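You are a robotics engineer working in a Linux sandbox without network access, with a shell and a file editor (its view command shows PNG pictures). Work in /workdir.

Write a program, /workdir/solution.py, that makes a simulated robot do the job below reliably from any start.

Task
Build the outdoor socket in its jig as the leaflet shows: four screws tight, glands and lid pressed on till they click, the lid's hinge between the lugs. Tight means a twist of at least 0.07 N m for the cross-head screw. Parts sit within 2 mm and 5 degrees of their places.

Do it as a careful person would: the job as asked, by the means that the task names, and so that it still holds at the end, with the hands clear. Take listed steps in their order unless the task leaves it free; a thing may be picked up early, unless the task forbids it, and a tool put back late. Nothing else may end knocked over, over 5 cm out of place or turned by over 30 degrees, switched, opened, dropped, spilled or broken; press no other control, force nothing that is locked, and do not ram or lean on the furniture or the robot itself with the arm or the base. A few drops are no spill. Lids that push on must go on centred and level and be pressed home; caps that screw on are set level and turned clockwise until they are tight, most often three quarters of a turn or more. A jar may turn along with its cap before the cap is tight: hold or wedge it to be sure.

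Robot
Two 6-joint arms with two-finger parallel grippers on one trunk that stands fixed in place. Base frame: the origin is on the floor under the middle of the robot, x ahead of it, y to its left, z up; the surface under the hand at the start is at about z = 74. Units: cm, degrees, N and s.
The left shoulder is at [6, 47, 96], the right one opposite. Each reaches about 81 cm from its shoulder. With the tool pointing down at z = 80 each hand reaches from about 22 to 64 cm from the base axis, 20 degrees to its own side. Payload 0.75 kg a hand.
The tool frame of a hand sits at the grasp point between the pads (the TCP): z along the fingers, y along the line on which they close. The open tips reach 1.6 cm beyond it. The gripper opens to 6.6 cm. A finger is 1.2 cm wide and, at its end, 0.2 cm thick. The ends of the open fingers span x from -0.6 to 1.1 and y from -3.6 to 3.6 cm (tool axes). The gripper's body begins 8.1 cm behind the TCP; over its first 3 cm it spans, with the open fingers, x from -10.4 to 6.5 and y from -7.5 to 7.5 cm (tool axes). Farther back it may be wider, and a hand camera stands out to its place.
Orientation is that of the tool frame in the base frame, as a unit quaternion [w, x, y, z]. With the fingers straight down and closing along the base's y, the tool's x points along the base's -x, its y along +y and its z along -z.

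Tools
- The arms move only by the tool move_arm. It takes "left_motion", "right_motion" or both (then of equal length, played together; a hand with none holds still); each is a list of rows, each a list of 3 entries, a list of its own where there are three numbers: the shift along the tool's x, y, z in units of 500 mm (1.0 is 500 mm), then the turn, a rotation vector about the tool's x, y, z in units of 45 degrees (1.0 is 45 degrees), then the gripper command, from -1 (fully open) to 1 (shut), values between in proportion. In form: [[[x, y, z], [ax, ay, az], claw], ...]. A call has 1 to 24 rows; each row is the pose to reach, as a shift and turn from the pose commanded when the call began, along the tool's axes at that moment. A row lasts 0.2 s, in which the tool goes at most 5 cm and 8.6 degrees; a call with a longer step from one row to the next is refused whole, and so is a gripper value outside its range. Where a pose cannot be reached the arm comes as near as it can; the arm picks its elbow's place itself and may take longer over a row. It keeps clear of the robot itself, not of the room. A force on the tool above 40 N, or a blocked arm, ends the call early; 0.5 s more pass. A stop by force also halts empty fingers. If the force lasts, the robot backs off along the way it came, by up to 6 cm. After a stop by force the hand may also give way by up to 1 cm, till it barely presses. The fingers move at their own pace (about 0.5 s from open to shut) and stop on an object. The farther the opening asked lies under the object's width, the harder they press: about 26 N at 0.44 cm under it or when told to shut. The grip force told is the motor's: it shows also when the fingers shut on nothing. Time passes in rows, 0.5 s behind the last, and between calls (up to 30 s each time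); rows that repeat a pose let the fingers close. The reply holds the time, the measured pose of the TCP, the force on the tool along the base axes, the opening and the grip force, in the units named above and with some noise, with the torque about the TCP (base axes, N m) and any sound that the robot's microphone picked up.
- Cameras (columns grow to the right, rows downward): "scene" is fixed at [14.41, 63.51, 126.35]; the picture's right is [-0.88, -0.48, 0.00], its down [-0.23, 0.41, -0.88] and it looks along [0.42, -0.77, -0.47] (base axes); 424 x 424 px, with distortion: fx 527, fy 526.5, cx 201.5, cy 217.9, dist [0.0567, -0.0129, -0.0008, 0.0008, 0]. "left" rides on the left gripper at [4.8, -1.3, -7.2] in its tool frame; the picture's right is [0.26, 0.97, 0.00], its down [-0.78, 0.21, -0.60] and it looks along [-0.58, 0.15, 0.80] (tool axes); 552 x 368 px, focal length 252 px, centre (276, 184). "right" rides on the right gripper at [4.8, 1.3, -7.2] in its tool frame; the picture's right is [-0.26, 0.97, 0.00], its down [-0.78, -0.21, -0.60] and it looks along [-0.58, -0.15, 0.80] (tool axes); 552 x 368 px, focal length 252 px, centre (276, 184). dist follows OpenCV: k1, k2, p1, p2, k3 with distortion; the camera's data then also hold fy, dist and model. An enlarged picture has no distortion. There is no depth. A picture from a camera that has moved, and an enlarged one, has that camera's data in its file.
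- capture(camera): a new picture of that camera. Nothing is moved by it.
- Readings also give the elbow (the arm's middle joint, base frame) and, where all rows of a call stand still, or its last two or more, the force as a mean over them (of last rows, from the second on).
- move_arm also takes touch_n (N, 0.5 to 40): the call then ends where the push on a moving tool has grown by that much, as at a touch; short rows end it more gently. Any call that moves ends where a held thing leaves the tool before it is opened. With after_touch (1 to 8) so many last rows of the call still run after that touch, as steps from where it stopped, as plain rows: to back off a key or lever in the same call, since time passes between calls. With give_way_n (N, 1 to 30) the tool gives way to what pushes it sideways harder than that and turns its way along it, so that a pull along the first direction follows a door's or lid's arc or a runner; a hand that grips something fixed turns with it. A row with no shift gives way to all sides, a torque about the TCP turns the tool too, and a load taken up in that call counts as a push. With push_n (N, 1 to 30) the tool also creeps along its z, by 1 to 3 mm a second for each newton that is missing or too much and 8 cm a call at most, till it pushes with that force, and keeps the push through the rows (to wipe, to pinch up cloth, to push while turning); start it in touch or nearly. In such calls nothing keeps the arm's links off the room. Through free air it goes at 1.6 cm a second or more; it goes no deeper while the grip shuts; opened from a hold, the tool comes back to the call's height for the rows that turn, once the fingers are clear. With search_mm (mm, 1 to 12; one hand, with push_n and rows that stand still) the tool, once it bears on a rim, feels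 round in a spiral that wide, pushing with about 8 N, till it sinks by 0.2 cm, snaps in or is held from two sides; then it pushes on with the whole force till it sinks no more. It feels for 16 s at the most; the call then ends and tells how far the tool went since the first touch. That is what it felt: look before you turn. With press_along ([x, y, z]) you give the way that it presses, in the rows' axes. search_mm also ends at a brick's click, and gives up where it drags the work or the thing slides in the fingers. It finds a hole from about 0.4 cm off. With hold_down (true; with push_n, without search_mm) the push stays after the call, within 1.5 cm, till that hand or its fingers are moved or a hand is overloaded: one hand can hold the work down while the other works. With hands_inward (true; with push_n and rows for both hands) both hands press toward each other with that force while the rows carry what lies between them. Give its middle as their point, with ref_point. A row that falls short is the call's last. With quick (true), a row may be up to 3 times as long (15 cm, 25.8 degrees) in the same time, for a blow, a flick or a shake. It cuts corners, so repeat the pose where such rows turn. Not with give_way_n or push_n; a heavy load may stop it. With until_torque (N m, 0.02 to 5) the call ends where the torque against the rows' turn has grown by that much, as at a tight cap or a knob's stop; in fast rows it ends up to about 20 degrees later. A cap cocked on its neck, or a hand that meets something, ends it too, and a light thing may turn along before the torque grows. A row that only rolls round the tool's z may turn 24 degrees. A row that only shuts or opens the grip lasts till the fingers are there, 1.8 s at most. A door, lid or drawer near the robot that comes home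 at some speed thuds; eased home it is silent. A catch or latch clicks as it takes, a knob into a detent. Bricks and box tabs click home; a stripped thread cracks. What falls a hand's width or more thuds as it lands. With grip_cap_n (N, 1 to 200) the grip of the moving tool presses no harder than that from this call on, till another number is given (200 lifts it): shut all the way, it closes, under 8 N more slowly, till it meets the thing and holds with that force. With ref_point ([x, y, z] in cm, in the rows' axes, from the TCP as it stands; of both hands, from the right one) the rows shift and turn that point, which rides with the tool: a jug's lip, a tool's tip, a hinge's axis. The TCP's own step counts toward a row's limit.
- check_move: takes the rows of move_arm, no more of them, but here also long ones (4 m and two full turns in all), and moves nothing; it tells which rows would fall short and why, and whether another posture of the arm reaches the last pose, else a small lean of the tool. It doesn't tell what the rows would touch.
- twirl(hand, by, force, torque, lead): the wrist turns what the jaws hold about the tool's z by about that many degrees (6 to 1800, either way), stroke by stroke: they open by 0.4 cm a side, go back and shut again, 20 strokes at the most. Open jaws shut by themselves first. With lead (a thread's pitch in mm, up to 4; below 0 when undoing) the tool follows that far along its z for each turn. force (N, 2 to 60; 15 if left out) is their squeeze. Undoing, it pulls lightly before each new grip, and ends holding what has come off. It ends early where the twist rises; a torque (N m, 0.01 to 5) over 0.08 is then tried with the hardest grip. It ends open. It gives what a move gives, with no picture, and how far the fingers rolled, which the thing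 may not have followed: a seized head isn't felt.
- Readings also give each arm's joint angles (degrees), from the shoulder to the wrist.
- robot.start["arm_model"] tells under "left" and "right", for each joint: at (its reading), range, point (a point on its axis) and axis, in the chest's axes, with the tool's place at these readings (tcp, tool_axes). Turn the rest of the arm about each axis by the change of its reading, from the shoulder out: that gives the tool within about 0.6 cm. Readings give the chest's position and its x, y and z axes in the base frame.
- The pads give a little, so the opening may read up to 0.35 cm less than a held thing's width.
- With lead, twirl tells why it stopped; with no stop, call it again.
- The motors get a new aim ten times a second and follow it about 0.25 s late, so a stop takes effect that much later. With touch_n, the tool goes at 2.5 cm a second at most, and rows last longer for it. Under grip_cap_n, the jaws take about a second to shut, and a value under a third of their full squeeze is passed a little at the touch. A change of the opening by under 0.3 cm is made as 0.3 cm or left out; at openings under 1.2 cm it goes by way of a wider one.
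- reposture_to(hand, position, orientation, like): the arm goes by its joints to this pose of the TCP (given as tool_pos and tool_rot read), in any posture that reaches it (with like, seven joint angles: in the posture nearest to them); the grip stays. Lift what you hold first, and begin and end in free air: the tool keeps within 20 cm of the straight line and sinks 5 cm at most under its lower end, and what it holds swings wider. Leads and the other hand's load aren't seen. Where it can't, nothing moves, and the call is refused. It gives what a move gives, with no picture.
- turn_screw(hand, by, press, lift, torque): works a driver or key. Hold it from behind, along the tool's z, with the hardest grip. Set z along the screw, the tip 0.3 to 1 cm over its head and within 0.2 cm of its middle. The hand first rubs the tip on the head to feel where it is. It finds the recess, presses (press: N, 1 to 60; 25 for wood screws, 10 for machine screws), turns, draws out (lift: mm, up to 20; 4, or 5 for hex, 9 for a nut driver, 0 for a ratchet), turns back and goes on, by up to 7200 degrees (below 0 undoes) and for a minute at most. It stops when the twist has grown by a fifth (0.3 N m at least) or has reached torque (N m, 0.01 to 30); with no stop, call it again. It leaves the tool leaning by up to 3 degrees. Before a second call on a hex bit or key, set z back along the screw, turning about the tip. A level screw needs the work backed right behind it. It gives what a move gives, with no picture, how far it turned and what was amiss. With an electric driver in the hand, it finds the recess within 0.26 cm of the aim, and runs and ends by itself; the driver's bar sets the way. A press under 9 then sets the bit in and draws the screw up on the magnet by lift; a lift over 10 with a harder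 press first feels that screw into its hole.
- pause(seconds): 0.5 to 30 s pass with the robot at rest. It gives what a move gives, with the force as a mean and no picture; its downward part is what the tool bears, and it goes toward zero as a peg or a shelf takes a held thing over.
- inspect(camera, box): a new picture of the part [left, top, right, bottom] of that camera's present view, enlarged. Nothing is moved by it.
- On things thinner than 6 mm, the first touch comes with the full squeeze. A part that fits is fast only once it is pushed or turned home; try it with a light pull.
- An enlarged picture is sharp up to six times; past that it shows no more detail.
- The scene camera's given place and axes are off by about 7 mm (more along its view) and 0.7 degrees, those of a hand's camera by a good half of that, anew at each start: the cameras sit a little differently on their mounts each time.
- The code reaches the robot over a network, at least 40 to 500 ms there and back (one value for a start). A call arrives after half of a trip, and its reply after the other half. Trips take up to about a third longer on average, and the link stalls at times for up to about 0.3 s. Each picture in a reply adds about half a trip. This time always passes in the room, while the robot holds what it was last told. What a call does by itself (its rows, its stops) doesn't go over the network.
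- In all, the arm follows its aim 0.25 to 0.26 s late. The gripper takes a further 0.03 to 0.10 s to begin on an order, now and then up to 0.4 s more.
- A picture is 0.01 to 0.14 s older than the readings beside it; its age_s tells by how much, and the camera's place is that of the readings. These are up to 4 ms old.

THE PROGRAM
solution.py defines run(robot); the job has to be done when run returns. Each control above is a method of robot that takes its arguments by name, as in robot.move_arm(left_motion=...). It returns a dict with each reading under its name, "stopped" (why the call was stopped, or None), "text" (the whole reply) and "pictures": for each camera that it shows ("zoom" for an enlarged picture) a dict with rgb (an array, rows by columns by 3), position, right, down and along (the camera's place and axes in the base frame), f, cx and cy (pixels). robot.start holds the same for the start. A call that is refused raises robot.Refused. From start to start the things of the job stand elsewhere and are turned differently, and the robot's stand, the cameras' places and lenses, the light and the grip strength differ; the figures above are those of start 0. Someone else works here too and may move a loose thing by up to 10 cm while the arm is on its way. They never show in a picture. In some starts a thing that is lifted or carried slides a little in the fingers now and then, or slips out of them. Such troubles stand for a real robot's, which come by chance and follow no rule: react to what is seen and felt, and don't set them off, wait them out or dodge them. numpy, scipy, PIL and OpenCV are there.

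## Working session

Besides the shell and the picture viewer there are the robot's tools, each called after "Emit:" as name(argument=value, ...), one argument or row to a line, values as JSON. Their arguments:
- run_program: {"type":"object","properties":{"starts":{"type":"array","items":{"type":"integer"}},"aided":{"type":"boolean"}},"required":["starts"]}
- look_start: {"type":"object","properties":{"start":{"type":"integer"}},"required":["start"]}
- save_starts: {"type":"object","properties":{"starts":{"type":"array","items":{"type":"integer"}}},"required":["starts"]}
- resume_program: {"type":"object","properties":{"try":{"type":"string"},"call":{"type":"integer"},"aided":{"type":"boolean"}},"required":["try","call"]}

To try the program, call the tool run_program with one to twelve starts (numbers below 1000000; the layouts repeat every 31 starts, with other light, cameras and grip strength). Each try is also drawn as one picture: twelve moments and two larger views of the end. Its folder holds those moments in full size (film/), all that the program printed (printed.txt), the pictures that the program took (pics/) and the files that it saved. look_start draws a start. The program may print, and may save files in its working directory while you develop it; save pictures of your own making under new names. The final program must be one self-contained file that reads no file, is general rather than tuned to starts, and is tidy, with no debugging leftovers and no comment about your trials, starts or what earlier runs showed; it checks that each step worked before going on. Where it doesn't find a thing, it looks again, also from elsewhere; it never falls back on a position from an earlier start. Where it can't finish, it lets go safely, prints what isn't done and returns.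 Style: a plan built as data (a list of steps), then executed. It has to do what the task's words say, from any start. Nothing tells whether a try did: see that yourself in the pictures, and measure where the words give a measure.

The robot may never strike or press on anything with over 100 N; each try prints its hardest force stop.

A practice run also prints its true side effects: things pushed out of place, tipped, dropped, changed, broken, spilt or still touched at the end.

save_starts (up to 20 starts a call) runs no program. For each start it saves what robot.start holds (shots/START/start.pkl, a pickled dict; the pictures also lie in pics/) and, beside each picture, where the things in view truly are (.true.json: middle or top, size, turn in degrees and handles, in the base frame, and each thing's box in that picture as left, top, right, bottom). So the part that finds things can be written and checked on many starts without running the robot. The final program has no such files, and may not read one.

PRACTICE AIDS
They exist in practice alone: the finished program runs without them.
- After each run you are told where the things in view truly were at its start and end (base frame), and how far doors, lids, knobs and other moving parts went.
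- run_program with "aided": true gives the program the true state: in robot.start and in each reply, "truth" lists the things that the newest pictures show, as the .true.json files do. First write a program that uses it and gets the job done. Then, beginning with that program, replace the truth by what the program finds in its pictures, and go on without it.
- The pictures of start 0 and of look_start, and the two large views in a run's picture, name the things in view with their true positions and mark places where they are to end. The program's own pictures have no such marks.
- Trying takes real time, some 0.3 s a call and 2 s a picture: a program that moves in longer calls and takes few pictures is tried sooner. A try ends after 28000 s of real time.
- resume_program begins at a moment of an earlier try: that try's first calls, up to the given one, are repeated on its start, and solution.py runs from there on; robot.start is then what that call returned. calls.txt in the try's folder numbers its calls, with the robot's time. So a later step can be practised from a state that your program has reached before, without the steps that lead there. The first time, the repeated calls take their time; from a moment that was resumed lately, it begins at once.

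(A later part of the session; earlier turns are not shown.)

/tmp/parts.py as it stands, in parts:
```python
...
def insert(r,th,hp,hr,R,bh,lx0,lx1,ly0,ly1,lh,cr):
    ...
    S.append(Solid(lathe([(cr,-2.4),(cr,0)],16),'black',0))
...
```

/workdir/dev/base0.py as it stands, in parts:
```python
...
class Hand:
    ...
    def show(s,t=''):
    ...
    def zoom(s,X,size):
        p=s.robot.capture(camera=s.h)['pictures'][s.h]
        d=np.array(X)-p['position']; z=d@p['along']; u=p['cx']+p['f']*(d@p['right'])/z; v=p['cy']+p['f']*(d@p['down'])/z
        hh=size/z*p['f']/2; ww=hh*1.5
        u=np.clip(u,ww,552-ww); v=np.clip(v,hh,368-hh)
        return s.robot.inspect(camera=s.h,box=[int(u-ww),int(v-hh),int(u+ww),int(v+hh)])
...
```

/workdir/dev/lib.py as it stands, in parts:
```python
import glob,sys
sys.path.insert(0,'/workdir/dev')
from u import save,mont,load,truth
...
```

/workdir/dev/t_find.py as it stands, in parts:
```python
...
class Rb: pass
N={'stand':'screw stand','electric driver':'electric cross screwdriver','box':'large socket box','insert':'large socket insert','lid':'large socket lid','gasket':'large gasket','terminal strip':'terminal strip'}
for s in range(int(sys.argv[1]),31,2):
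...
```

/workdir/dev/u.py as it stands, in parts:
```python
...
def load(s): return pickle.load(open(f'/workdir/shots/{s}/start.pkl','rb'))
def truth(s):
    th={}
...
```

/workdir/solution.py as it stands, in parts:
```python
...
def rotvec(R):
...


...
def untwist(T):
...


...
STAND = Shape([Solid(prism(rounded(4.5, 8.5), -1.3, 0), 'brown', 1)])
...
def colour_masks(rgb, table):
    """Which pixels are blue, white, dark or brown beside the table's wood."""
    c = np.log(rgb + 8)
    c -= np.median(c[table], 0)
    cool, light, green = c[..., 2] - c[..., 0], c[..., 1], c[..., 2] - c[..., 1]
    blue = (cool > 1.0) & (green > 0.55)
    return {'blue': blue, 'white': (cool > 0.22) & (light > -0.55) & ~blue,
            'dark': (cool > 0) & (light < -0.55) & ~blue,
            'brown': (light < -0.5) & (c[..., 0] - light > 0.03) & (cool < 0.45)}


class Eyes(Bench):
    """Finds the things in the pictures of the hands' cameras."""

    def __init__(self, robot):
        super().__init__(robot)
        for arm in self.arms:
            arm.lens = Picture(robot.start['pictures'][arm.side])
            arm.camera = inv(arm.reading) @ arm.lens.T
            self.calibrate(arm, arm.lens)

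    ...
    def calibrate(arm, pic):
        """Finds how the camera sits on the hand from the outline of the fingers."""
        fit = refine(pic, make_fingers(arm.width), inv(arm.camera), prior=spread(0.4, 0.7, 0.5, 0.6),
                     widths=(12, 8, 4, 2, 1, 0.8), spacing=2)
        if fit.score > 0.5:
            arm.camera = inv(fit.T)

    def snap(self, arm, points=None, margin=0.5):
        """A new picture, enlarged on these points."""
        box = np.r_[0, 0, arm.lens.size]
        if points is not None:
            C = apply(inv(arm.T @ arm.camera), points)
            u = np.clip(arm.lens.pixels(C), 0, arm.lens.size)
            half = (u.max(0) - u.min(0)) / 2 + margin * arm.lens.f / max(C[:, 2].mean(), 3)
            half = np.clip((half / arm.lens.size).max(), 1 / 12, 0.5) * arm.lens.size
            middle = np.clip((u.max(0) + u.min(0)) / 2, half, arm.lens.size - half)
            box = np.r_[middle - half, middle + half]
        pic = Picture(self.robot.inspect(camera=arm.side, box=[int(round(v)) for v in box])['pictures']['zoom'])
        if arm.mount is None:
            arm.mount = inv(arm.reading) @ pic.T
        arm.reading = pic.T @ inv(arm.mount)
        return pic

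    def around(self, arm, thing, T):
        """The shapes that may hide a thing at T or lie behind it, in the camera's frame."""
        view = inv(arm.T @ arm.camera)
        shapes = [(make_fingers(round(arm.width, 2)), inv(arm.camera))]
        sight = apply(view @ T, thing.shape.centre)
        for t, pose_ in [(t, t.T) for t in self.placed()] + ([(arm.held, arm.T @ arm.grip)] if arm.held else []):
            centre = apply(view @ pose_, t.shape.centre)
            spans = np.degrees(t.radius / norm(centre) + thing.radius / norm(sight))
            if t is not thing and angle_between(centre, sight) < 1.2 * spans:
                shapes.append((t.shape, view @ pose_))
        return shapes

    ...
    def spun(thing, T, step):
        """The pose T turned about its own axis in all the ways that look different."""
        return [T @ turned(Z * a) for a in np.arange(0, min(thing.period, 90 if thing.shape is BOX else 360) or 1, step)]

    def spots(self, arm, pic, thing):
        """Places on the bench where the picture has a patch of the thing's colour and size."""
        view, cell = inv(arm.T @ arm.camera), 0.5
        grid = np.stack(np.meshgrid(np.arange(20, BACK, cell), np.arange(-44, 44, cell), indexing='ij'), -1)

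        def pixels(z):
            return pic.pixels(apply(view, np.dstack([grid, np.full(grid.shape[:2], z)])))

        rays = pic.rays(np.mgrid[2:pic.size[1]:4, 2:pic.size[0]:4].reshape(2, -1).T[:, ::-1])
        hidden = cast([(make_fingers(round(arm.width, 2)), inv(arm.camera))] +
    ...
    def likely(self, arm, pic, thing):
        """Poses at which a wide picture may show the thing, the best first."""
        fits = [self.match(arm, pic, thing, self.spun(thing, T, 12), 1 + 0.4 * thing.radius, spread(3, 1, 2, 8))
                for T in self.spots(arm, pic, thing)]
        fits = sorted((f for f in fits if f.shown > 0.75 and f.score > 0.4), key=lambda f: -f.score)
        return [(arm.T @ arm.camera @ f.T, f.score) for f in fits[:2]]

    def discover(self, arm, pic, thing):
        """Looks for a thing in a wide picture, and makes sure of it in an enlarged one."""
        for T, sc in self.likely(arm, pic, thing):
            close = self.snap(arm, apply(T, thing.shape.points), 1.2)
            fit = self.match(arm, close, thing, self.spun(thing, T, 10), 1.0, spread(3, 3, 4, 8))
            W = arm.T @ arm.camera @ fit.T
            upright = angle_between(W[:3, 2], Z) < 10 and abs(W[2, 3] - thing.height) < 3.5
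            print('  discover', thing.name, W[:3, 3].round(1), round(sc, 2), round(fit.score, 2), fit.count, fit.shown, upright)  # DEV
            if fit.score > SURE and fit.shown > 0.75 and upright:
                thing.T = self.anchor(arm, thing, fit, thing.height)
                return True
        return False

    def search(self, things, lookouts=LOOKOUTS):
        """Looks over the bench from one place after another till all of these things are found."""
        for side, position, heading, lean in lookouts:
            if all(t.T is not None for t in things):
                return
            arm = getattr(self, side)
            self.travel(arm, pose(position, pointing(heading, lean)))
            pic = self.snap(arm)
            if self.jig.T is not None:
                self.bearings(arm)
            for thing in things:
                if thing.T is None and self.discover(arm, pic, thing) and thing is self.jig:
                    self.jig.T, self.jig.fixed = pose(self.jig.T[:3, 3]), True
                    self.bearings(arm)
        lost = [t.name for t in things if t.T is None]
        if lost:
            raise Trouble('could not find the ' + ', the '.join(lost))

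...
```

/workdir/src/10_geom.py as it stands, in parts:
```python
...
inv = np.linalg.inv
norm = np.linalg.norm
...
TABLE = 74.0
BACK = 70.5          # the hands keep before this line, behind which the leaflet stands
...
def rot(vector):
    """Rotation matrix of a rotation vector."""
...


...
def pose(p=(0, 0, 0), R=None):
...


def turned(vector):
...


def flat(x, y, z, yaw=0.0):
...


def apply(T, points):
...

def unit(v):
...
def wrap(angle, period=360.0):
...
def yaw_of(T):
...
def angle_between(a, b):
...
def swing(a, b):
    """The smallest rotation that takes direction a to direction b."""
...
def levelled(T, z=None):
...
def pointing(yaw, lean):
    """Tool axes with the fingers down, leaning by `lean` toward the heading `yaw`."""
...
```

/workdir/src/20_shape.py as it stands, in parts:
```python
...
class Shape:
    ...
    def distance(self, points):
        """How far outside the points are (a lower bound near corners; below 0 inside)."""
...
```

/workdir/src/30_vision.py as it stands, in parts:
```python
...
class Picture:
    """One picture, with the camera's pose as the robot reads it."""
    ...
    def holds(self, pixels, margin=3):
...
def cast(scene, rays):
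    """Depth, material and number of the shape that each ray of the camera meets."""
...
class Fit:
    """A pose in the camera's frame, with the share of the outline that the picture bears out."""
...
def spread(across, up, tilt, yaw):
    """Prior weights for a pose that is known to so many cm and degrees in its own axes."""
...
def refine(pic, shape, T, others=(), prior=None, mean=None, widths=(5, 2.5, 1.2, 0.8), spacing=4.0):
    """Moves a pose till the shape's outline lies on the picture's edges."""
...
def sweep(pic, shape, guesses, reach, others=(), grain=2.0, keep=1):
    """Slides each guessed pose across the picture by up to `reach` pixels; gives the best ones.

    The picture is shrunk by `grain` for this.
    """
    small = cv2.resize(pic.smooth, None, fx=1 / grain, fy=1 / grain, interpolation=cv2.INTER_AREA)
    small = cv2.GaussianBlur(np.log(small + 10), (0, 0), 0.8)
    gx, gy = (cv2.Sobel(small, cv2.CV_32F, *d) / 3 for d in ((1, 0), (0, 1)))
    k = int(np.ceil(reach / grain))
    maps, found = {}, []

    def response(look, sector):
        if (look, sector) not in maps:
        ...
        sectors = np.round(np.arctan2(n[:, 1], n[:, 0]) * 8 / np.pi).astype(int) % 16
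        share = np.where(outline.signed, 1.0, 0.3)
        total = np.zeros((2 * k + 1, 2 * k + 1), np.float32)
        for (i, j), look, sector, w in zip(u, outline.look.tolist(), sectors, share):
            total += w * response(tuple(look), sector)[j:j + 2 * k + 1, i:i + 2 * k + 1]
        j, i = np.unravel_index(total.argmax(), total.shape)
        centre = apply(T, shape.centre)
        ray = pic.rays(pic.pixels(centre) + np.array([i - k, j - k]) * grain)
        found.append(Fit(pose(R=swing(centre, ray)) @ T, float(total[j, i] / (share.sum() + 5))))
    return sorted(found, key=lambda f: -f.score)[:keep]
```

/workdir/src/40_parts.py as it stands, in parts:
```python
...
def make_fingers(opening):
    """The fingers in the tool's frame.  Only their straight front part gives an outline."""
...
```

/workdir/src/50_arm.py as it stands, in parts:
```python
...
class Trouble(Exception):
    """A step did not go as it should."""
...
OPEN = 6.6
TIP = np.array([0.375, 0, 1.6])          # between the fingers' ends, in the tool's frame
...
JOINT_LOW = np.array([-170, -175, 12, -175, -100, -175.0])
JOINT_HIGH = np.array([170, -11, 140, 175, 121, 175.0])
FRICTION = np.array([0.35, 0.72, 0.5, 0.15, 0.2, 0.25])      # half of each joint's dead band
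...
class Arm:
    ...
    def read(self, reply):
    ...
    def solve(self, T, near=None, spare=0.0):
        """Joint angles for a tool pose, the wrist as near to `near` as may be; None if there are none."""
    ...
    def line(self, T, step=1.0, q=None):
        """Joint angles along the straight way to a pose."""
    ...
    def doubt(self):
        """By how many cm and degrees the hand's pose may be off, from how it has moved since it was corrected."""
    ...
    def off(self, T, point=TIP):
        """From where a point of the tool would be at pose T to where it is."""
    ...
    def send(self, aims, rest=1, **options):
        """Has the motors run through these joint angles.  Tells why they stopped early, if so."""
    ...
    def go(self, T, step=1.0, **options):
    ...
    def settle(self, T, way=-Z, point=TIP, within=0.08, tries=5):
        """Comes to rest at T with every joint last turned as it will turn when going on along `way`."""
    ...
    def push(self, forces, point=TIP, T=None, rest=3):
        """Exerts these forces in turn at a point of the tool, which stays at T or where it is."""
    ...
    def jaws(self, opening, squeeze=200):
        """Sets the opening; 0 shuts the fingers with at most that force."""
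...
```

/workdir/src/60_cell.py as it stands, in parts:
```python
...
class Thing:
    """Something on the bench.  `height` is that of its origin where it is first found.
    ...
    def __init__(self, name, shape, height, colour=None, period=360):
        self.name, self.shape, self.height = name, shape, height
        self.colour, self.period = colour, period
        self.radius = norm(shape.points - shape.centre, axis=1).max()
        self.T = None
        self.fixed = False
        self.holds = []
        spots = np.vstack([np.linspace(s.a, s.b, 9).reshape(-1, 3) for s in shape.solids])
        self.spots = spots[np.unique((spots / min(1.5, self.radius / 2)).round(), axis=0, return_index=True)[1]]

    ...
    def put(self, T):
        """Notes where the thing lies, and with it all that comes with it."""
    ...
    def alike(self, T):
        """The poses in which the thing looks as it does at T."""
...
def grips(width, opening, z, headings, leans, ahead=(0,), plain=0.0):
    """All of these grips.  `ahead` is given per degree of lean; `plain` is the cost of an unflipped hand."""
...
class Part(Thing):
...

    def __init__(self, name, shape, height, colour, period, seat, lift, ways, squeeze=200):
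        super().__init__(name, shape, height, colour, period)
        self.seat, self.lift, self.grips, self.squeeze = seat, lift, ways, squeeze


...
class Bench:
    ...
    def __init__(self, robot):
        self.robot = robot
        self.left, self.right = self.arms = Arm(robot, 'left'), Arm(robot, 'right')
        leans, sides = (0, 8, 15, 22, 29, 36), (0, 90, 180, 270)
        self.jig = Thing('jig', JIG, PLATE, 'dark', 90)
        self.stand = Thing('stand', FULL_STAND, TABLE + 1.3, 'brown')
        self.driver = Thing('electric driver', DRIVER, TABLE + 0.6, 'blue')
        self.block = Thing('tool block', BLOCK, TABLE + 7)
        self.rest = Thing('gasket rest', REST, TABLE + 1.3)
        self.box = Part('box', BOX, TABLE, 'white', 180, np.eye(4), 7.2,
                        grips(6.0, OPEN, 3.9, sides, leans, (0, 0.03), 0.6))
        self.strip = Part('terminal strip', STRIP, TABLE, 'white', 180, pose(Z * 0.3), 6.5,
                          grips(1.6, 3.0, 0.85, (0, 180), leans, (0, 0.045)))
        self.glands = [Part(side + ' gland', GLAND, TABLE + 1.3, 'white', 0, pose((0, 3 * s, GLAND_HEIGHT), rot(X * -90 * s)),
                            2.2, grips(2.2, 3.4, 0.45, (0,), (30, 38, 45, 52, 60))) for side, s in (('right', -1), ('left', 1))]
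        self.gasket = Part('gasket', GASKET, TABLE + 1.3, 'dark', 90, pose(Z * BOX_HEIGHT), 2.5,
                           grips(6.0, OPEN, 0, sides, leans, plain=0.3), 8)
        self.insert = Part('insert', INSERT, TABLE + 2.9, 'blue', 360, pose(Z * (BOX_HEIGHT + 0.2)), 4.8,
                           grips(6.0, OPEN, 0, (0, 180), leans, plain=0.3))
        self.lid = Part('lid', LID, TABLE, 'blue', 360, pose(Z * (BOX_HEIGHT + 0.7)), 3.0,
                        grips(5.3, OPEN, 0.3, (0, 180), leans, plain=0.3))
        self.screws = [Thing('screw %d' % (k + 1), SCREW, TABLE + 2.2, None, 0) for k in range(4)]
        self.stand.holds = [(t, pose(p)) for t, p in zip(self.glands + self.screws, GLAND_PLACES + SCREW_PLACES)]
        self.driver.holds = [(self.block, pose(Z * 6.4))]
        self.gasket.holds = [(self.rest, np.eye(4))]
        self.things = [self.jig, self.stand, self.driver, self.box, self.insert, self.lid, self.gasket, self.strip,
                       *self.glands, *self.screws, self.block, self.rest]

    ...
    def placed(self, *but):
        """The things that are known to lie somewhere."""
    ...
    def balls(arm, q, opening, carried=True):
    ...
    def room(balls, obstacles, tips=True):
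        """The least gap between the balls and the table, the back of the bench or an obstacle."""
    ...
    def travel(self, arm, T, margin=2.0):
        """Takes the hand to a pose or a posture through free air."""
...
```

```bash
cd /workdir; export OMP_NUM_THREADS=1 OPENBLAS_NUM_THREADS=1; python3 - <<'E'
def sub(f,a,b,n=1):
    s=open(f).read(); assert s.count(a)>=1,(f,a); open(f,'w').write(s.replace(a,b) if n==0 else s.replace(a,b,n))
f='/workdir/src/60_cell.py'
sub(f,"Thing('stand', FULL_STAND, TABLE + 1.3, 'brown')","Thing('stand', STAND, TABLE + 1.3, 'brown')\n        self.stand.look = FULL_STAND")
sub(f,"        self.colour, self.period = colour, period\n","        self.colour, self.period, self.look = colour, period, shape\n")
E
cat > src/70_eyes.py <<'E'

# ---------------------------------------------------------------- looking

# Where a hand goes to look over the bench: side, TCP, heading and lean.
LOOKOUTS = [('right', (33, -12, 105), 0, 0), ('right', (36, -27, 106), 0, 0), ('left', (33, 12, 105), 0, 0),
            ('left', (38, 25, 104), 0, 0), ('right', (42, -8, 103), 10, 8), ('left', (46, 12, 103), -10, 8),
            ('right', (26, -14, 106), 0, -10), ('left', (25, 20, 106), 0, -10), ('left', (34, 4, 102), -30, 10),
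            ('right', (34, -4, 102), 35, 10), ('right', (32, -24, 105), -25, 5), ('left', (34, 26, 104), 25, 5)]
SURE = 0.62      # share of its outline that a thing must show


def colour_masks(rgb, table):
    """Which pixels are blue, white, dark or brown beside the table's wood."""
    c = np.log(rgb + 8)
    c -= np.median(c[table], 0)
    cool, light, green = c[..., 2] - c[..., 0], c[..., 1], c[..., 2] - c[..., 1]
    blue = (cool > 1.0) & (green > 0.55)
    return {'blue': blue, 'white': (cool > 0.22) & (light > -0.55) & ~blue,
            'dark': (cool > 0) & (light < -0.55) & ~blue,
            'brown': (light < -0.5) & (c[..., 0] - light > 0.03) & (cool < 0.45)}


class Eyes(Bench):
    """Finds the things in the pictures of the hands' cameras."""

    def __init__(self, robot):
        super().__init__(robot)
        for arm in self.arms:
            arm.lens = Picture(robot.start['pictures'][arm.side])
            arm.camera = inv(arm.reading) @ arm.lens.T
            self.calibrate(arm, arm.lens)

    @staticmethod
    def calibrate(arm, pic):
        """Finds how the camera sits on the hand from the outline of the fingers."""
        fit = refine(pic, make_fingers(arm.width), inv(arm.camera), prior=spread(0.6, 1.0, 0.8, 1.0),
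                     widths=(12, 8, 4, 2, 1, 0.8), spacing=2)
        if fit.score > 0.5:
            arm.camera = inv(fit.T)

    def snap(self, arm, points=None, margin=0.5):
        """A new picture, enlarged on these points."""
        box = np.r_[0, 0, arm.lens.size]
        if points is not None:
            C = apply(inv(arm.T @ arm.camera), points)
            u = np.clip(arm.lens.pixels(C), 0, arm.lens.size)
            half = (u.max(0) - u.min(0)) / 2 + margin * arm.lens.f / max(C[:, 2].mean(), 3)
            half = np.clip((half / arm.lens.size).max(), 1 / 12, 0.5) * arm.lens.size
            middle = np.clip((u.max(0) + u.min(0)) / 2, half, arm.lens.size - half)
            box = np.r_[middle - half, middle + half]
        pic = Picture(self.robot.inspect(camera=arm.side, box=[int(round(v)) for v in box])['pictures']['zoom'])
        if arm.mount is None:
            arm.mount = inv(arm.reading) @ pic.T
        arm.reading = pic.T @ inv(arm.mount)
        return pic

    def around(self, arm, thing, T):
        """The shapes that may hide a thing at T or lie behind it, in the camera's frame."""
        view = inv(arm.T @ arm.camera)
        shapes = [(make_fingers(round(arm.width, 2)), inv(arm.camera))]
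        sight = apply(view @ T, thing.shape.centre)
        things = [(t, t.T) for t in self.placed(*(t for t, _ in thing.holds))]
        for t, place in things + [(a.held, a.T @ a.grip) for a in self.arms if a.held]:
            centre = apply(view @ place, t.shape.centre)
            spans = np.degrees(t.radius / norm(centre) + thing.radius / norm(sight))
            if t is not thing and angle_between(centre, sight) < 1.2 * spans:
                shapes.append((t.shape, view @ place))
        return shapes

    def match(self, arm, pic, thing, guesses, reach, prior):
        """The pose within `reach` of one of the guesses that suits the picture best, in the camera's frame."""
        view = inv(arm.T @ arm.camera)
        scale = pic.f / max(apply(view @ guesses[0], thing.shape.centre)[2], 3)
        grain = float(np.clip(0.03 * thing.radius * scale, 1, 6))
        others = self.around(arm, thing, guesses[0])
        starts = [(view @ T, view @ T) for T in guesses]
        width = max(0.6 * reach * scale, 2)
        if width > 2.5 * grain or len(guesses) > 3:
            starts = sweep(pic, thing.look, [T for T, _ in starts], reach * scale, others, grain, keep=3)
            width = 2.2 * grain
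        widths = np.geomspace(width, max(0.6 * grain, 1), 3)
        fits = [(refine(pic, thing.look, T, others, prior, mean, widths), mean) for T, mean in starts]
        if not fits:
            return Fit(view @ guesses[0])
        best, mean = max(fits, key=lambda f: f[0].score * f[0].count / (f[0].count + 15))
        best = refine(pic, thing.look, best.T, others, prior, mean, (max(0.35 * grain, 1.2), 1.2), spacing=3)
        whole = pic.pixels(apply(best.T, thing.spots))
        hidden = cast(others, pic.rays(whole))[0] < apply(best.T, thing.shape.centre)[2] - thing.radius
        best.shown = np.mean(pic.holds(whole) & ~hidden)
        return best

    @staticmethod
    def anchor(arm, thing, fit, height=None):
        """Corrects the hand's pose by a thing that lies level at a known height, and a loose thing's pose by it."""
        seen = arm.T @ arm.camera @ fit.T
        arm.sighted = arm.q
        if thing.fixed:
            error = thing.T[:3, :3] @ seen[:3, :3].T
            arm.tilt = (error if thing.period else swing(seen[:3, 2], thing.T[:3, 2])) @ arm.tilt
            arm.shift += thing.T[:3, 3] - (arm.T @ arm.camera @ fit.T)[:3, 3]
        else:
            arm.tilt = swing(seen[:3, 2], Z) @ arm.tilt
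            arm.shift[2] += (thing.T[2, 3] if height is None else height) - (arm.T @ arm.camera @ fit.T)[2, 3]
            thing.put(levelled(arm.T @ arm.camera @ fit.T))

    def locate(self, arm, thing, slack=0.0, turn=0.0, sure=SURE):
        """Looks at a thing that should lie within `slack` cm and `turn` degrees of where it is thought to."""
        cm, degrees = arm.doubt()
        reach = 2 * cm + slack + np.radians(degrees) * norm(thing.middle - arm.T[:3, 3])
        pic = self.snap(arm, apply(thing.T, thing.look.points), reach + 0.2)
        yaws = np.arange(-(turn // 8), turn // 8 + 1) * 8 if thing.period else [0]
        prior = spread(reach / 2, reach / 2, degrees, degrees + turn / 2)
        fit = self.match(arm, pic, thing, [thing.T @ turned(Z * a) for a in yaws], reach, prior)
        found = fit.score > sure and fit.count > 40
        if found:
            self.anchor(arm, thing, fit)
        return found

    def regard(self, arm, slack=0.1, turn=1.0):
        """Looks how the part lies in the fingers."""
        thing = arm.held
        for reach, degrees in ((2 * slack, turn), (0.8, 10)):
            T = arm.T @ arm.grip
            pic = self.snap(arm, apply(T, thing.shape.points), reach + 0.2)
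            fit = self.match(arm, pic, thing, [T], reach, spread(reach / 2, reach / 2, degrees, degrees))
            if fit.score > SURE and fit.count > 40:
                arm.grip = arm.camera @ fit.T
                return True
        return False

    def spots(self, arm, pic, thing):
        """Places on the bench where the picture has a patch of the thing's colour and size."""
        view, cell = inv(arm.T @ arm.camera), 0.5
        grid = np.stack(np.meshgrid(np.arange(20, BACK, cell), np.arange(-44, 44, cell), indexing='ij'), -1)

        def pixels(z):
            return pic.pixels(apply(view, np.dstack([grid, np.full(grid.shape[:2], z)])))

        rays = pic.rays(np.mgrid[2:pic.size[1]:4, 2:pic.size[0]:4].reshape(2, -1).T[:, ::-1])
        hidden = cast([(make_fingers(round(arm.width, 2)), inv(arm.camera))] +
                      [(t.shape, view @ t.T) for t in self.placed(thing) if t.colour], rays)[2] >= 0
        hidden = cv2.dilate(hidden.reshape((pic.size[1] + 1) // 4, -1).astype(np.uint8), np.ones((3, 3)))
        hidden = cv2.resize(hidden, tuple(pic.size), interpolation=cv2.INTER_NEAREST) > 0
        u = pixels(TABLE)
        u = u[pic.holds(u)].astype(int)
        u = u[~hidden[u[:, 1], u[:, 0]]]
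        if len(u) < 50:
            return []
        mask = colour_masks(pic.smooth, (u[:, 1], u[:, 0]))[thing.colour] & ~hidden
        body = thing.shape.solids[0].points
        u = pixels(thing.height + body[:, 2].mean()).astype(np.float32)
        top = cv2.remap(mask.astype(np.float32), u[..., 0], u[..., 1], cv2.INTER_LINEAR)
        size = np.sqrt(np.prod(np.ptp(body[:, :2], axis=0))) / cell
        top = cv2.morphologyEx(top, cv2.MORPH_CLOSE, np.ones((int(min(size, 10)) | 1,) * 2), borderValue=0)
        patch = cv2.GaussianBlur(top, (0, 0), 0.35 * size) - 0.8 * cv2.GaussianBlur(top, (0, 0), 0.9 * size)
        found = []
        while len(found) < 5 and patch.max() > 0.09:
            place = grid[np.unravel_index(patch.argmax(), patch.shape)]
            patch[norm(grid - place, axis=2) < max(size * cell, 3)] = 0
            found.append(flat(*place, thing.height))
        return found

    @staticmethod
    def spun(thing, T, step):
        """The pose T turned about its own axis in all the ways that look different."""
        return [T @ turned(Z * a) for a in np.arange(0, thing.period or 1, step)]

    def likely(self, arm, pic, thing):
        """Poses at which a wide picture may show the thing, the best first."""
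        fits = [self.match(arm, pic, thing, self.spun(thing, T, 12), 1 + 0.4 * thing.radius, spread(3, 1.5, 3, 10))
                for T in self.spots(arm, pic, thing)]
        fits = sorted((f for f in fits if f.shown > 0.6 and f.score > 0.4), key=lambda f: -f.score)
        return [arm.T @ arm.camera @ f.T for f in fits[:2]]

    def discover(self, arm, pic, thing):
        """Looks for a thing in a wide picture, and makes sure of it in an enlarged one."""
        for T in self.likely(arm, pic, thing):
            close = self.snap(arm, apply(T, thing.shape.points), 1.2)
            fit = self.match(arm, close, thing, self.spun(thing, T, 10), 1.0, spread(3, 3, 1 + arm.doubt()[1], 10))
            seen = arm.T @ arm.camera @ fit.T
            upright = angle_between(seen[:3, 2], Z) < 10 and abs(seen[2, 3] - thing.height) < 3.5
            if fit.score > SURE and fit.shown > 0.6 and upright:
                self.anchor(arm, thing, fit, thing.height)
                return True
        return False

    def search(self, things, lookouts=LOOKOUTS):
        """Looks over the bench from one place after another till all of these things are found."""
        for side, position, heading, lean in lookouts:
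            if all(t.T is not None for t in things):
                return
            arm = getattr(self, side)
            self.travel(arm, pose(position, pointing(heading, lean)))
            pic = self.snap(arm)
            if self.jig.fixed and self.in_view(arm, self.jig):
                self.locate(arm, self.jig, sure=0.55)
            for thing in things:
                if thing.T is None and self.discover(arm, pic, thing) and thing is self.jig:
                    self.square_up(arm)
        lost = [t.name for t in things if t.T is None]
        if lost:
            raise Trouble('could not find the ' + ', the '.join(lost))

    def square_up(self, arm):
        """Takes the jig, which is bolted square to the bench, as the measure of all directions."""
        turn = rot(Z * -wrap(yaw_of(self.jig.T), 90))
        arm.tilt = turn @ arm.tilt
        self.jig.T = pose(arm.T[:3, 3] + turn @ (self.jig.T - arm.T)[:3, 3])
        self.jig.fixed = True

    @staticmethod
    def in_view(arm, thing):
        C = apply(inv(arm.T @ arm.camera), thing.middle)
        return C[2] > 5 and arm.lens.holds(arm.lens.pixels(C), 0)
E
python3 - <<'E'
def sub(f,a,b,n=1):
    s=open(f).read(); assert s.count(a)>=1,(f,a); open(f,'w').write(s.replace(a,b) if n==0 else s.replace(a,b,n))
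f='/workdir/src/30_vision.py'
sub(f,'''    """Slides each guessed pose across the picture by up to `reach` pixels; gives the best ones.

    The picture is shrunk by `grain` for this.
''','''    """Slides each guessed pose across the picture, shrunk by `grain`, by up to `reach` pixels.

    Gives the best ones, each as it looks there and as it was turned in the guess.
''')
sub(f,'''        found.append(Fit(pose(R=swing(centre, ray)) @ T, float(total[j, i] / (share.sum() + 5))))
    return sorted(found, key=lambda f: -f.score)[:keep]''','''        slid = pose(R=swing(centre, ray)) @ T
        found.append((total[j, i] / (share.sum() + 5), slid, pose(slid[:3, 3], T)))
    return [f[1:] for f in sorted(found, key=lambda f: -f[0])[:keep]]''')
E
cat > src/80_hands.py <<'E'

# ---------------------------------------------------------------- picking up and setting down

RELAYS = [(x, y) for x in (29, 32, 35, 38, 41, 44) for y in range(-18, 19, 3)]


class Hands(Eyes):
    """Picks parts up, and passes them from hand to hand or from grip to grip by way of the table."""

    def risk(self, arm, part, grip, T, lift, obstacles):
        """How awkward it is for an arm to hold a part at T, coming from `lift` up its axis; inf if it cannot."""
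        q = arm.solve(T @ grip.T, np.array([0, 0, 0, 0, 60, 0]), spare=2)
        above = None if q is None else arm.solve(T @ pose(Z * lift) @ grip.T, q, spare=2)
        if above is None or np.abs(above - q).max() > 45:
            return np.inf
        gap = min(self.room(self.balls(arm, p, grip.opening, False), obstacles, False) for p in (q, above))
        if gap < part.gap:
            return np.inf
        cramp = min(np.min(np.minimum(p - JOINT_LOW, JOINT_HIGH - p) / (1, 1, 2, 2, 1, 2)) for p in (q, above))
        straight = min(abs(q[4]), abs(above[4]))
        return 0.3 / (min(gap, 2) - part.gap + 0.2) + 3 / min(cramp, 15) + max(20 - straight, 0) / 10

    def choices(self, part, poses, arms, lift):
        """Each (risk, arm, grip, pose) with which the part can be held in one of these poses, the best first."""
        obstacles = self.placed(part)
        found = [(self.risk(arm, part, grip, T, lift, obstacles) + grip.cost / 2, arm, grip, T)
                 for arm in arms for T in poses for grip in part.grips]
        return sorted((f for f in found if f[0] < np.inf), key=lambda f: f[0])

    def relays(self, part):
        """Free places on the table that both hands reach."""
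        def space(place):
            ball = np.array([[*place, TABLE + 5, 0]])
            return min([6.0] + [t.shape.distance(apply(inv(t.T), ball[:, :3] - Z * h))[0] - part.radius
                                for t in self.placed(part) for h in (4.5, 2)])

        def rank(place):
            far = max(norm(arm.shoulder[:2] - place) for arm in self.arms)
            return max(far - 56, 0) + 2 * (6 - space(place)) + 0.05 * norm(part.T[:2, 3] - place)

        best = []
        for place in sorted(RELAYS, key=rank):
            if space(place) > 1.5 and all(norm(np.subtract(place, p)) > 5 for p in best):
                best.append(place)
        return [flat(*place, TABLE - part.shape.low[2]) for place in best[:4]]

    def plan(self, part):
        """The next move with a part: the arm, the grip, the part's pose now and then, and whether that is its seat."""
        seats = part.alike(self.jig.T @ part.seat)
        if part.period:
            seats = seats[:1]
        firsts = self.choices(part, part.alike(part.T), self.arms, 3.0)
        lasts = self.choices(part, seats, self.arms, part.lift)
        if not firsts or not lasts:
            raise Trouble('no grip will do for the ' + part.name)
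        ends = {}
        for risk, arm, grip, T in lasts:
            ends.setdefault((arm, grip), (risk, T))
        plans = [(risk + ends[arm, grip][0], arm, grip, T, ends[arm, grip][1], True)
                 for risk, arm, grip, T in firsts if (arm, grip) in ends]
        best = min(plans, key=lambda p: p[0], default=(np.inf,))
        starts = {}
        for risk, arm, grip, T in firsts:
            starts.setdefault((arm, grip), (risk, T))
        obstacles = self.placed(part)

        def cheapest(options, poses, bound):
            """The best of these ways to hold the part that also works in one of the poses."""
            found = (bound,)
            for (arm, grip), (risk, T) in options.items():
                for place in poses if risk + grip.cost / 2 + 0.35 < found[0] else ():
                    total = risk + grip.cost / 2 + self.risk(arm, part, grip, place, 3.0, obstacles)
                    if total < found[0]:
                        found = (total, arm, grip, T, place)
            return found

        for place in self.relays(part):
            for yaw in np.arange(0, part.period or 1, 15):
                poses = part.alike(place @ turned(Z * yaw))[::1 if part.period else 2]
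                onward = cheapest(ends, poses, best[0] - firsts[0][0] - 0.5)
                there = cheapest(starts, poses, best[0] - onward[0] - 0.2) if len(onward) > 1 else ()
                if len(there) > 1:
                    best = (there[0] + onward[0] + 0.2, *there[1:], False)
        if len(best) == 1:
            raise Trouble('there is no way to bring the %s to its place' % part.name)
        return best[1:]

    def pick(self, arm, part, grip):
        """Takes hold of a part and lifts it.  Gives False if it lies elsewhere than was thought."""
        def above(height):
            return part.T @ grip.T @ pose(-Z * height / math.cos(math.radians(grip.lean)))

        depth = part.shape.high[2] - apply(grip.T, TIP)[2]
        before = part.T
        hover = above(depth + 2.5)
        arm.jaws(grip.opening)
        self.travel(arm, hover if arm.solve(hover) is not None else pose(Z * 3) @ part.T @ grip.T)
        if not self.locate(arm, part, 1.0, 8):
            part.put(None)
            return False
        if norm((part.T - before)[:3, 3]) > 2.5 or self.risk(arm, part, grip, part.T, 3.0, self.placed(part)) == np.inf:
            return False
        for _ in range(4):
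            arm.go(above(depth + 0.6), rest=2)
            if not self.locate(arm, part, 0.1):
                return False
            if norm(arm.off(above(depth + 0.6))) < 0.3:
                break
        arm.settle(part.T @ grip.T, unit((part.T @ grip.T)[:3, 2]), within=0.12, tries=3)
        arm.jaws(0, part.squeeze)
        if abs(arm.width - grip.width + 0.1) > 0.4:
            arm.jaws(grip.opening)
            arm.go(above(depth + 2))
            return False
        arm.held, arm.grip, arm.grasped = part, inv(arm.T) @ part.T, arm.width
        arm.grip[1, 3] = 0
        for thing in self.things:
            thing.holds = [h for h in thing.holds if thing is not part and h[0] is not part]
        arm.go(pose(Z * 3) @ arm.T, step=0.6, rest=2)
        self.regard(arm, 0.15, 2)
        return True

    def descend(self, arm, T, way, point, beyond, step=0.15):
        """Goes on along `way` to T and a little beyond, till something is in the way.  Gives how far short of T."""
        start = apply(arm.T, point)
        length = (apply(T, point) - start) @ way
        force = None
        for left in np.arange(min(length - step, 0.6), -beyond - 0.3, -step):
            q = arm.line(pose(-way * left) @ T)[-1] if force is None else arm.solve(pose(-way * left) @ T)
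            arm.send([q + arm.way * FRICTION - arm.sag], rest=2)
            short = -arm.off(T, point) @ way
            force = arm.force if force is None else force
            print('   descend left %.2f short %.2f' % (left, short), arm.off(T, point).round(2), (arm.force - force).round(1))  # DEV
            if short - left > 0.3:
                break
        return short

    def release(self, arm, opening):
        part, arm.held = arm.held, None
        part.T = arm.T @ arm.grip
        arm.jaws(opening)
        return part

    def set_down(self, arm, grip, T):
        """Sets the held part on the table."""
        part = arm.held
        self.travel(arm, pose(Z * 3) @ T @ inv(arm.grip))
        self.regard(arm)
        tool, foot = T @ inv(arm.grip), apply(arm.grip, Z * part.shape.low[2])
        arm.go(pose(Z * 1.0) @ tool, step=0.5)
        self.descend(arm, tool, -Z, foot, 1.2)
        arm.push([np.zeros(3)])
        self.release(arm, grip.opening)
        arm.shift[2] += T[2, 3] - part.T[2, 3]
        part.T, part.height = levelled(part.T, T[2, 3]), T[2, 3]
        arm.go(pose(Z * 3.5) @ arm.T, rest=2)
        if not self.locate(arm, part, 0.5, 8):
            part.put(None)

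    def fetch(self, part):
        """Gets a part into a hand that can seat it.  Gives that arm, the grip and the seat."""
        for _ in range(8):
            self.search([part])
            arm, grip, part.T, goal, last = self.plan(part)
            if not self.pick(arm, part, grip):
                continue
            if last:
                return arm, grip, goal
            self.set_down(arm, grip, goal)
        raise Trouble('could not get hold of the ' + part.name)
E
python3 - <<'E'
def sub(f,a,b,n=1):
    s=open(f).read(); assert s.count(a)>=1,(f,a); open(f,'w').write(s.replace(a,b) if n==0 else s.replace(a,b,n))
f='/workdir/src/60_cell.py'
sub(f,"lift, ways, squeeze=200):","lift, ways, squeeze=200, gap=0.15):")
sub(f,"self.squeeze = seat, lift, ways, squeeze","self.squeeze, self.gap = seat, lift, ways, squeeze, gap")
sub(f,"grips(1.6, 3.0, 0.85, (0, 180), leans, (0, 0.045)))","grips(1.6, 2.6, 0.85, (0, 180), leans, (0, 0.045)), gap=-0.8)")
sub(f,"grips(6.0, OPEN, 0, sides, leans, plain=0.3), 8)","grips(6.0, OPEN, 0.1, sides, leans, plain=0.3), 8)")
E
cat > dev/t_plan.py <<'E'
import sys; sys.path.insert(0,'/workdir/dev')
from lib import *
class Rb: pass
N={'stand':'screw stand','electric driver':'electric cross screwdriver','box':'large socket box','insert':'large socket insert','lid':'large socket lid','gasket':'large gasket','terminal strip':'terminal strip'}
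def world(s,jig):
    rb=Rb(); rb.start=load(s); b=Hands(rb); tr={t['name']:t for t in truth(s)}
    b.jig.T=flat(*jig,76); b.jig.fixed=True
    for t in b.things[1:8]:
        x=tr[N[t.name]]; t.put(flat(*x['centre'][:2],t.height,x['yaw']+90))
    return b
if __name__=='__main__':
  J={0:(50.6,-5.4),1:(50.6,-5.3),8:(55.9,-10),14:(50.7,-3.8),15:(50.6,-14.6),28:(55.4,-5.5),3:(56,-15)}
  for s in map(int,sys.argv[1:]):
    b=world(s,J[s]); print('start',s,J[s])
    for p in (b.box,b.strip,*b.glands,b.gasket,b.insert,b.lid):
        out='  %-15s'%p.name
        for k in range(4):
            t0=time.time()
            try: arm,g,T,goal,last=b.plan(p)
            except Trouble as e: out+=str(e); break
            z=(goal@g.T)[:3,2]
            out+=' | %s L%d%s a%.1f ->(%.0f %.0f) z%s %.1fs'%(arm.side[0],g.lean,'F' if g.flipped else 'n',norm(apply(g.T,TIP)[:2]),*goal[:2,3],z.round(1),time.time()-t0)
            p.T=goal
            for th in b.things: th.holds=[h for h in th.holds if th is not p and h[0] is not p]
            if last: break
        p.T=b.jig.T@p.seat
        print(out,flush=True)
E
python3 dev/t_plan.py 0 3 > /tmp/p1.txt 2>&1 & python3 dev/t_plan.py 28 15 >/tmp/p2.txt 2>&1; wait; cat /tmp/p1.txt /tmp/p2.txt
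```

```text
start 0 (50.6, -5.4)
  box             | r L15F a0.4 ->(51 -5) z[ 0.3  0.  -1. ] 0.3s
  terminal strip  | l L8F a0.0 ->(32 0) z[ 0.1 -0.  -1. ] 0.2s | r L15F a0.0 ->(51 -5) z[ 0.3  0.  -1. ] 0.2s
  right gland    no grip will do for the right gland
  left gland     no grip will do for the left gland
  gasket          | l L0F a0.0 ->(29 0) z[ 0.  0. -1.] 0.3s | r L15F a0.0 ->(51 -5) z[ 0.3  0.  -1. ] 0.3s
  insert         no grip will do for the insert
  lid             | l L8F a0.0 ->(29 3) z[ 0.1  0.  -1. ] 0.2s | r L15F a0.0 ->(51 -5) z[ 0.3  0.  -1. ] 0.1s
start 3 (56, -15)
  box             | r L8F a0.2 ->(56 -15) z[ 0.1  0.  -1. ] 0.3s
  terminal strip  | r L8n a0.0 ->(56 -15) z[ 0.1  0.  -1. ] 0.2s
  right gland    no grip will do for the right gland
  left gland     no grip will do for the left gland
  gasket          | l L15F a0.0 ->(35 0) z[-0.  -0.3 -1. ] 0.2s | r L8F a0.0 ->(56 -15) z[ 0.1  0.  -1. ] 0.3s
  insert         no grip will do for the insert
  lid             | l L15F a0.0 ->(35 0) z[-0.  -0.3 -1. ] 0.2s | r L8F a0.0 ->(56 -15) z[ 0.1  0.  -1. ] 0.1s
start 28 (55.4, -5.5)
  box             | r L36n a1.1 ->(55 -6) z[ 0.6  0.  -0.8] 0.3s
  terminal strip  | l L0n a0.0 ->(35 0) z[ 0.  0. -1.] 0.1s | r L29F a0.0 ->(55 -6) z[ 0.5  0.  -0.9] 0.2s
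  right gland    no grip will do for the right gland
  left gland     no grip will do for the left gland
  gasket          | l L0F a0.0 ->(29 3) z[ 0.  0. -1.] 0.2s | r L29F a0.0 ->(55 -6) z[ 0.5  0.  -0.9] 0.3s
  insert         no grip will do for the insert
  lid             | l L29n a0.0 ->(35 0) z[ 0.5  0.  -0.9] 0.2s | r L29F a0.0 ->(55 -6) z[ 0.5  0.  -0.9] 0.1s
start 15 (50.6, -14.6)
  box             | r L0F a0.0 ->(51 -15) z[ 0.  0. -1.] 0.3s
  terminal strip  | l L36n a0.0 ->(35 0) z[ 0.6 -0.  -0.8] 0.2s | r L0n a0.0 ->(51 -15) z[ 0.  0. -1.] 0.2s
  right gland    no grip will do for the right gland
  left gland     no grip will do for the left gland
  gasket          | l L0F a0.0 ->(32 0) z[ 0.  0. -1.] 0.4s | r L0F a0.0 ->(51 -15) z[ 0.  0. -1.] 0.3s
  insert         no grip will do for the insert
  lid             | l L8F a0.0 ->(32 0) z[-0.1 -0.1 -1. ] 0.2s | r L0F a0.0 ->(51 -15) z[ 0.  0. -1.] 0.1s
```

```bash
cd /workdir; export OMP_NUM_THREADS=1 OPENBLAS_NUM_THREADS=1; sed -i 's/grips(2.2, 3.4, 0.45,/grips(2.2, 3.2, 0.65,/' src/60_cell.py; python3 - <<'E'
import sys; sys.path.insert(0,'dev')
from t_plan import *
b=world(0,(50.6,-5.4))
p=b.insert
print(len(b.choices(p,[p.T],b.arms,3)), len(b.choices(p,[b.jig.T@p.seat],b.arms,p.lift)))
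for q in (b.box,b.strip,*b.glands,b.gasket):
    q.T=b.jig.T@q.seat
    print(q.name,len(b.choices(p,[p.T],b.arms,3)), len(b.choices(p,[b.jig.T@p.seat],b.arms,p.lift)))
E
python3 dev/t_plan.py 0 3 > /tmp/p1.txt 2>&1 & python3 dev/t_plan.py 28 15 >/tmp/p2.txt 2>&1; wait; cat /tmp/p1.txt /tmp/p2.txt | grep -e gland -e start
```

```text
0 9
box 0 9
terminal strip 0 9
right gland 0 9
left gland 0 9
gasket 0 9
start 0 (50.6, -5.4)
  right gland    no grip will do for the right gland
  left gland     no grip will do for the left gland
start 3 (56, -15)
  right gland    no grip will do for the right gland
  left gland     no grip will do for the left gland
start 28 (55.4, -5.5)
  right gland    no grip will do for the right gland
  left gland     no grip will do for the left gland
start 15 (50.6, -14.6)
  right gland    no grip will do for the right gland
  left gland     no grip will do for the left gland
```

```bash
cd /workdir; export OMP_NUM_THREADS=1 OPENBLAS_NUM_THREADS=1; python3 - <<'E'
def sub(f,a,b,n=1):
    s=open(f).read(); assert s.count(a)>=1,(f,a); open(f,'w').write(s.replace(a,b) if n==0 else s.replace(a,b,n))
f='/workdir/src/60_cell.py'
sub(f,"leans, sides = (0, 8, 15, 22, 29, 36), (0, 90, 180, 270)","leans, sides = (0, 8, 15, 22, 29, 36, 44, 52), (0, 90, 180, 270)\n        abeam = [side + turn for side in (0, 180) for turn in (-40, -20, 0, 20, 40)]")
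sub(f,"grips(6.0, OPEN, 0, (0, 180), leans, plain=0.3))","grips(4.62, 5.8, 0.75, abeam, leans, plain=0.3))")
sub(f,"grips(5.3, OPEN, 0.3, (0, 180), leans, plain=0.3))","grips(5.3, OPEN, 0.35, abeam, leans, plain=0.3), gap=0.0)")
sub(f,"grips(1.6, 2.6, 0.85, (0, 180), leans, (0, 0.045)), gap=-0.8)","grips(1.6, 2.6, 0.85, (0, 180), leans, (0, 0.045)) + grips(3.4, 4.6, 0.6, (90, 270), leans), gap=-0.8)")
E
cat > dev/tail.py <<'E'

# ================================================================ DEV
import pickle, base64, zlib
np.set_printoptions(suppress=True, linewidth=200, precision=2)
class Counted:
    def __init__(s, robot, n=0):
        s._r, s.n, s.pics, s.truth, s.clock = robot, n, 0, None, 0
        s.start = robot.start
    def __getattr__(s, k):
        f = getattr(s._r, k)
        if k == 'Refused': return f
        def g(**a):
            s.n += 1
            r = f(**a)
            if k == 'inspect': s.pics += 1
            s.truth = r.get('truth', s.truth); s.clock = r.get('clock', s.clock)
            if r.get('stopped'): print('  [%d] STOPPED' % s.n, r['stopped'])
            for l in r['text'].split('\n'):
                if any(w in l.lower() for w in ('sound', 'click', 'thud', 'crack', 'heard', 'microphone')): print('  [%d] ' % s.n, l[:200])
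            return r
        return g
LOG = []
_match = Eyes.match
def _m(self, arm, pic, thing, guesses, reach, prior):
    fit = _match(self, arm, pic, thing, guesses, reach, prior)
    if pic.f > arm.lens.f * 1.001 or len(guesses) < 4:
        W = arm.T @ arm.camera @ fit.T; g = min(guesses, key=lambda g: norm(rotvec(inv(g) @ W)))
        print('  [%d p%d] %s sees %s %.2f n%d reach %.1f d' % (self.robot.n, self.robot.pics, arm.side[0], thing.name, fit.score, fit.count, reach), (W - g)[:3, 3], rotvec(W @ inv(g)).round(1))
        names = {id(t.shape): t.name for t in self.things}
        LOG.append(dict(n=self.robot.n, p=self.robot.pics, side=arm.side, name=thing.name, T=fit.T, score=fit.score, guesses=guesses, reach=reach, prior=prior,
                        others=[(names.get(id(s), round(arm.width, 2)), T) for s, T in self.around(arm, thing, guesses[0])],
                        cam=arm.T @ arm.camera, camera=arm.camera, q=arm.q, truth=self.robot.truth, shift=arm.shift.copy(), tilt=arm.tilt))
    return fit
Eyes.match = _m
def traced(cls, name, show):
    f = getattr(cls, name)
    def g(self, *a, **k):
        r = f(self, *a, **k); print('[%d] %s' % (self.robot.n, name), show(self, r, *a, **k)); return r
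    setattr(cls, name, g)
traced(Hands, 'plan', lambda s, r, p: (p.name, r[0].side, r[1].lean, 'F' if r[1].flipped else 'n', r[3][:2, 3], round(yaw_of(r[3])), r[4]))
traced(Hands, 'pick', lambda s, r, arm, p, g: (r, arm.width, None if not r else untwist(g.T @ arm.grip)))
traced(Arm, 'settle', lambda s, r, T, *a, **k: (s.off(T), rotvec(s.T @ inv(T))))
def dump(b):
    idx = lambda t: None if t is None else b.things.index(t)
    return dict(n=b.robot.n, start={k: v for k, v in b.robot.start.items()},
                arms=[{k: (idx(v) if k == 'held' else v) for k, v in a.__dict__.items() if k not in ('robot', 'lens')} for a in b.arms],
                things=[dict({k: v for k, v in t.__dict__.items() if k in ('T', 'fixed', 'height', 'done')}, holds=[(idx(h), T) for h, T in t.holds]) for t in b.things],
                extra=getattr(b, 'extra', None))
def mark(b, name):
    d = dump(b); st = d['start'] = {k: v for k, v in d['start'].items() if k != 'truth'}
    st['pictures'] = {k: {kk: (vv[:1, :1] * 0 if kk == 'rgb' else vv) for kk, vv in v.items()} for k, v in st['pictures'].items()}
    pickle.dump(d, open('at_%s.pkl' % name, 'wb')); print('MARK', name, 'call', b.robot.n, 'clock', b.robot.clock)
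def begin(cls, robot, state):
    if state is None: return cls(Counted(robot))
    d = pickle.loads(zlib.decompress(base64.b64decode(state)))
    r = Counted(robot, d['n']); r.start = d['start']
    for v in r.start['pictures'].values(): v['rgb'] = np.zeros((368, 552, 3), np.uint8)
    b = cls(r); b.extra = d['extra']
    for a, s in zip(b.arms, d['arms']):
        a.__dict__.update(s); a.held = None if s['held'] is None else b.things[s['held']]
    for t, s in zip(b.things, d['things']):
        t.__dict__.update(s); t.holds = [(b.things[i], T) for i, T in s['holds']]
    return b
def tru(b, name):
    for t in b.robot.truth or []:
        if name in t['name']: print('  TRUTH', t['name'], t['centre'], 'yaw', wrap(t.get('yaw', 0) + 90), 'tilt', t.get('tilt'))
def run(robot):
    b = begin(Job, robot, STATE)
    try: experiment(b)
    except Trouble as e: print('TROUBLE', e)
    finally:
        pickle.dump(LOG, open('log.pkl', 'wb')); mark(b, 'end')
E
cat > dev/mk.py <<'E'
# usage: mk.py experiment.py [RUN_START mark]
import sys,glob,base64,zlib,pickle
s=''.join(open(f).read() for f in sorted(glob.glob('/workdir/src/[1-8]*.py')))+open('/workdir/dev/tail.py').read()+open(sys.argv[1]).read()
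st=None
if len(sys.argv)>2:
    f=glob.glob('/workdir/runs/%s*/at_%s.pkl'%(sys.argv[2],sys.argv[3]))[0]; raw=open(f,'rb').read(); st=base64.b64encode(zlib.compress(raw)).decode(); print(f,'call',pickle.loads(raw)['n'])
open('/workdir/solution.py','w').write(s+'\nSTATE=%r\n'%st)
compile(open('/workdir/solution.py').read(),'s','exec')
E
cat > src/85_job.py <<'E'

# ---------------------------------------------------------------- the job

class Job(Hands):
    """The steps of the leaflet."""

    def survey(self):
        self.search(self.things[:8])

    def sight_jig(self, arm, tool):
        """Corrects the hand's pose by the jig, from a place near `tool` where the held part hides little of it."""
        def merit(T):
            q = arm.solve(T, spare=1)
            if q is None or self.room(self.balls(arm, q, arm.width), self.placed()) < 1.5:
                return -np.inf
            view = inv(T @ arm.camera)
            points = apply(view @ self.jig.T, self.jig.spots)
            shapes = [(make_fingers(round(arm.width, 2)), inv(arm.camera)), (arm.held.shape, inv(arm.camera) @ arm.grip)]
            shown = arm.lens.holds(arm.lens.pixels(points)) & (cast(shapes, points)[2] < 0)
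            return min(shown.mean(), 0.7) - 0.03 * norm((T - tool)[:3, 3])

        views = [pose((x, y, z)) @ tool for x in (-8, -4, 0, 3) for y in (-8, -4, 0, 4, 8) for z in (0.5, 4)]
        for T in sorted(views, key=merit, reverse=True)[:3]:
            self.travel(arm, T)
            if self.locate(arm, self.jig, sure=0.55):
                return
        raise Trouble('the jig does not show')
E
cat > dev/e2.py <<'E'
def experiment(b):
    b.survey(); mark(b,'survey')
    for t in b.things[:8]: print(t.name,t.T[:3,3],round(yaw_of(t.T)))
    arm=b.right
    for g,hd,ln,fl,h in ((b.glands[0],10,45,0,3),(b.glands[1],50,30,0,2.5),(b.glands[1],30,25,1,3),(b.screws[0],20,25,1,3),(b.screws[1],20,40,0,2.5)):
        try:
            b.travel(arm,pose(g.T[:3,3]+Z*(h+2),pointing(hd,ln)@rot(Z*180*fl)))
            b.locate(arm,b.stand,sure=0.5)
            b.locate(arm,g,0.3,sure=2)
        except Trouble as e: print(e)
    part=b.box
    arm,grip,seat=b.fetch(part); mark(b,'boxheld')
    tool=lambda h: seat@pose(Z*h)@inv(arm.grip)
    b.sight_jig(arm,tool(part.lift))
    arm.go(tool(part.lift),rest=2); b.regard(arm); b.locate(arm,b.jig,sure=0.5); tru(b,'box')
    arm.settle(tool(5.9)); b.locate(arm,b.jig,sure=0.5); tru(b,'box')
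    arm.settle(tool(5.9)); mark(b,'boxover')
    f0=arm.force
    for h in (5.2,4.6,4,3,2,1,0.5):
        arm.go(tool(h),step=0.3,learn=0,rest=2); off=arm.off(tool(h)); print(h,off,rotvec(arm.T@inv(tool(h))),arm.force-f0)
        if off[2]>0.35: break
    else: b.descend(arm,tool(0),-Z,TIP,0.5)
    arm.push([np.zeros(3)])
    b.regard(arm); b.locate(arm,b.jig,sure=0.5)
    b.release(arm,OPEN); arm.go(pose(Z*4)@arm.T,rest=2)
    b.locate(arm,b.jig,sure=0.5); part.T=seat; part.fixed=True; b.locate(arm,part); tru(b,'box'); mark(b,'box')
E
python3 dev/mk.py dev/e2.py
```

```text
(no output)
```

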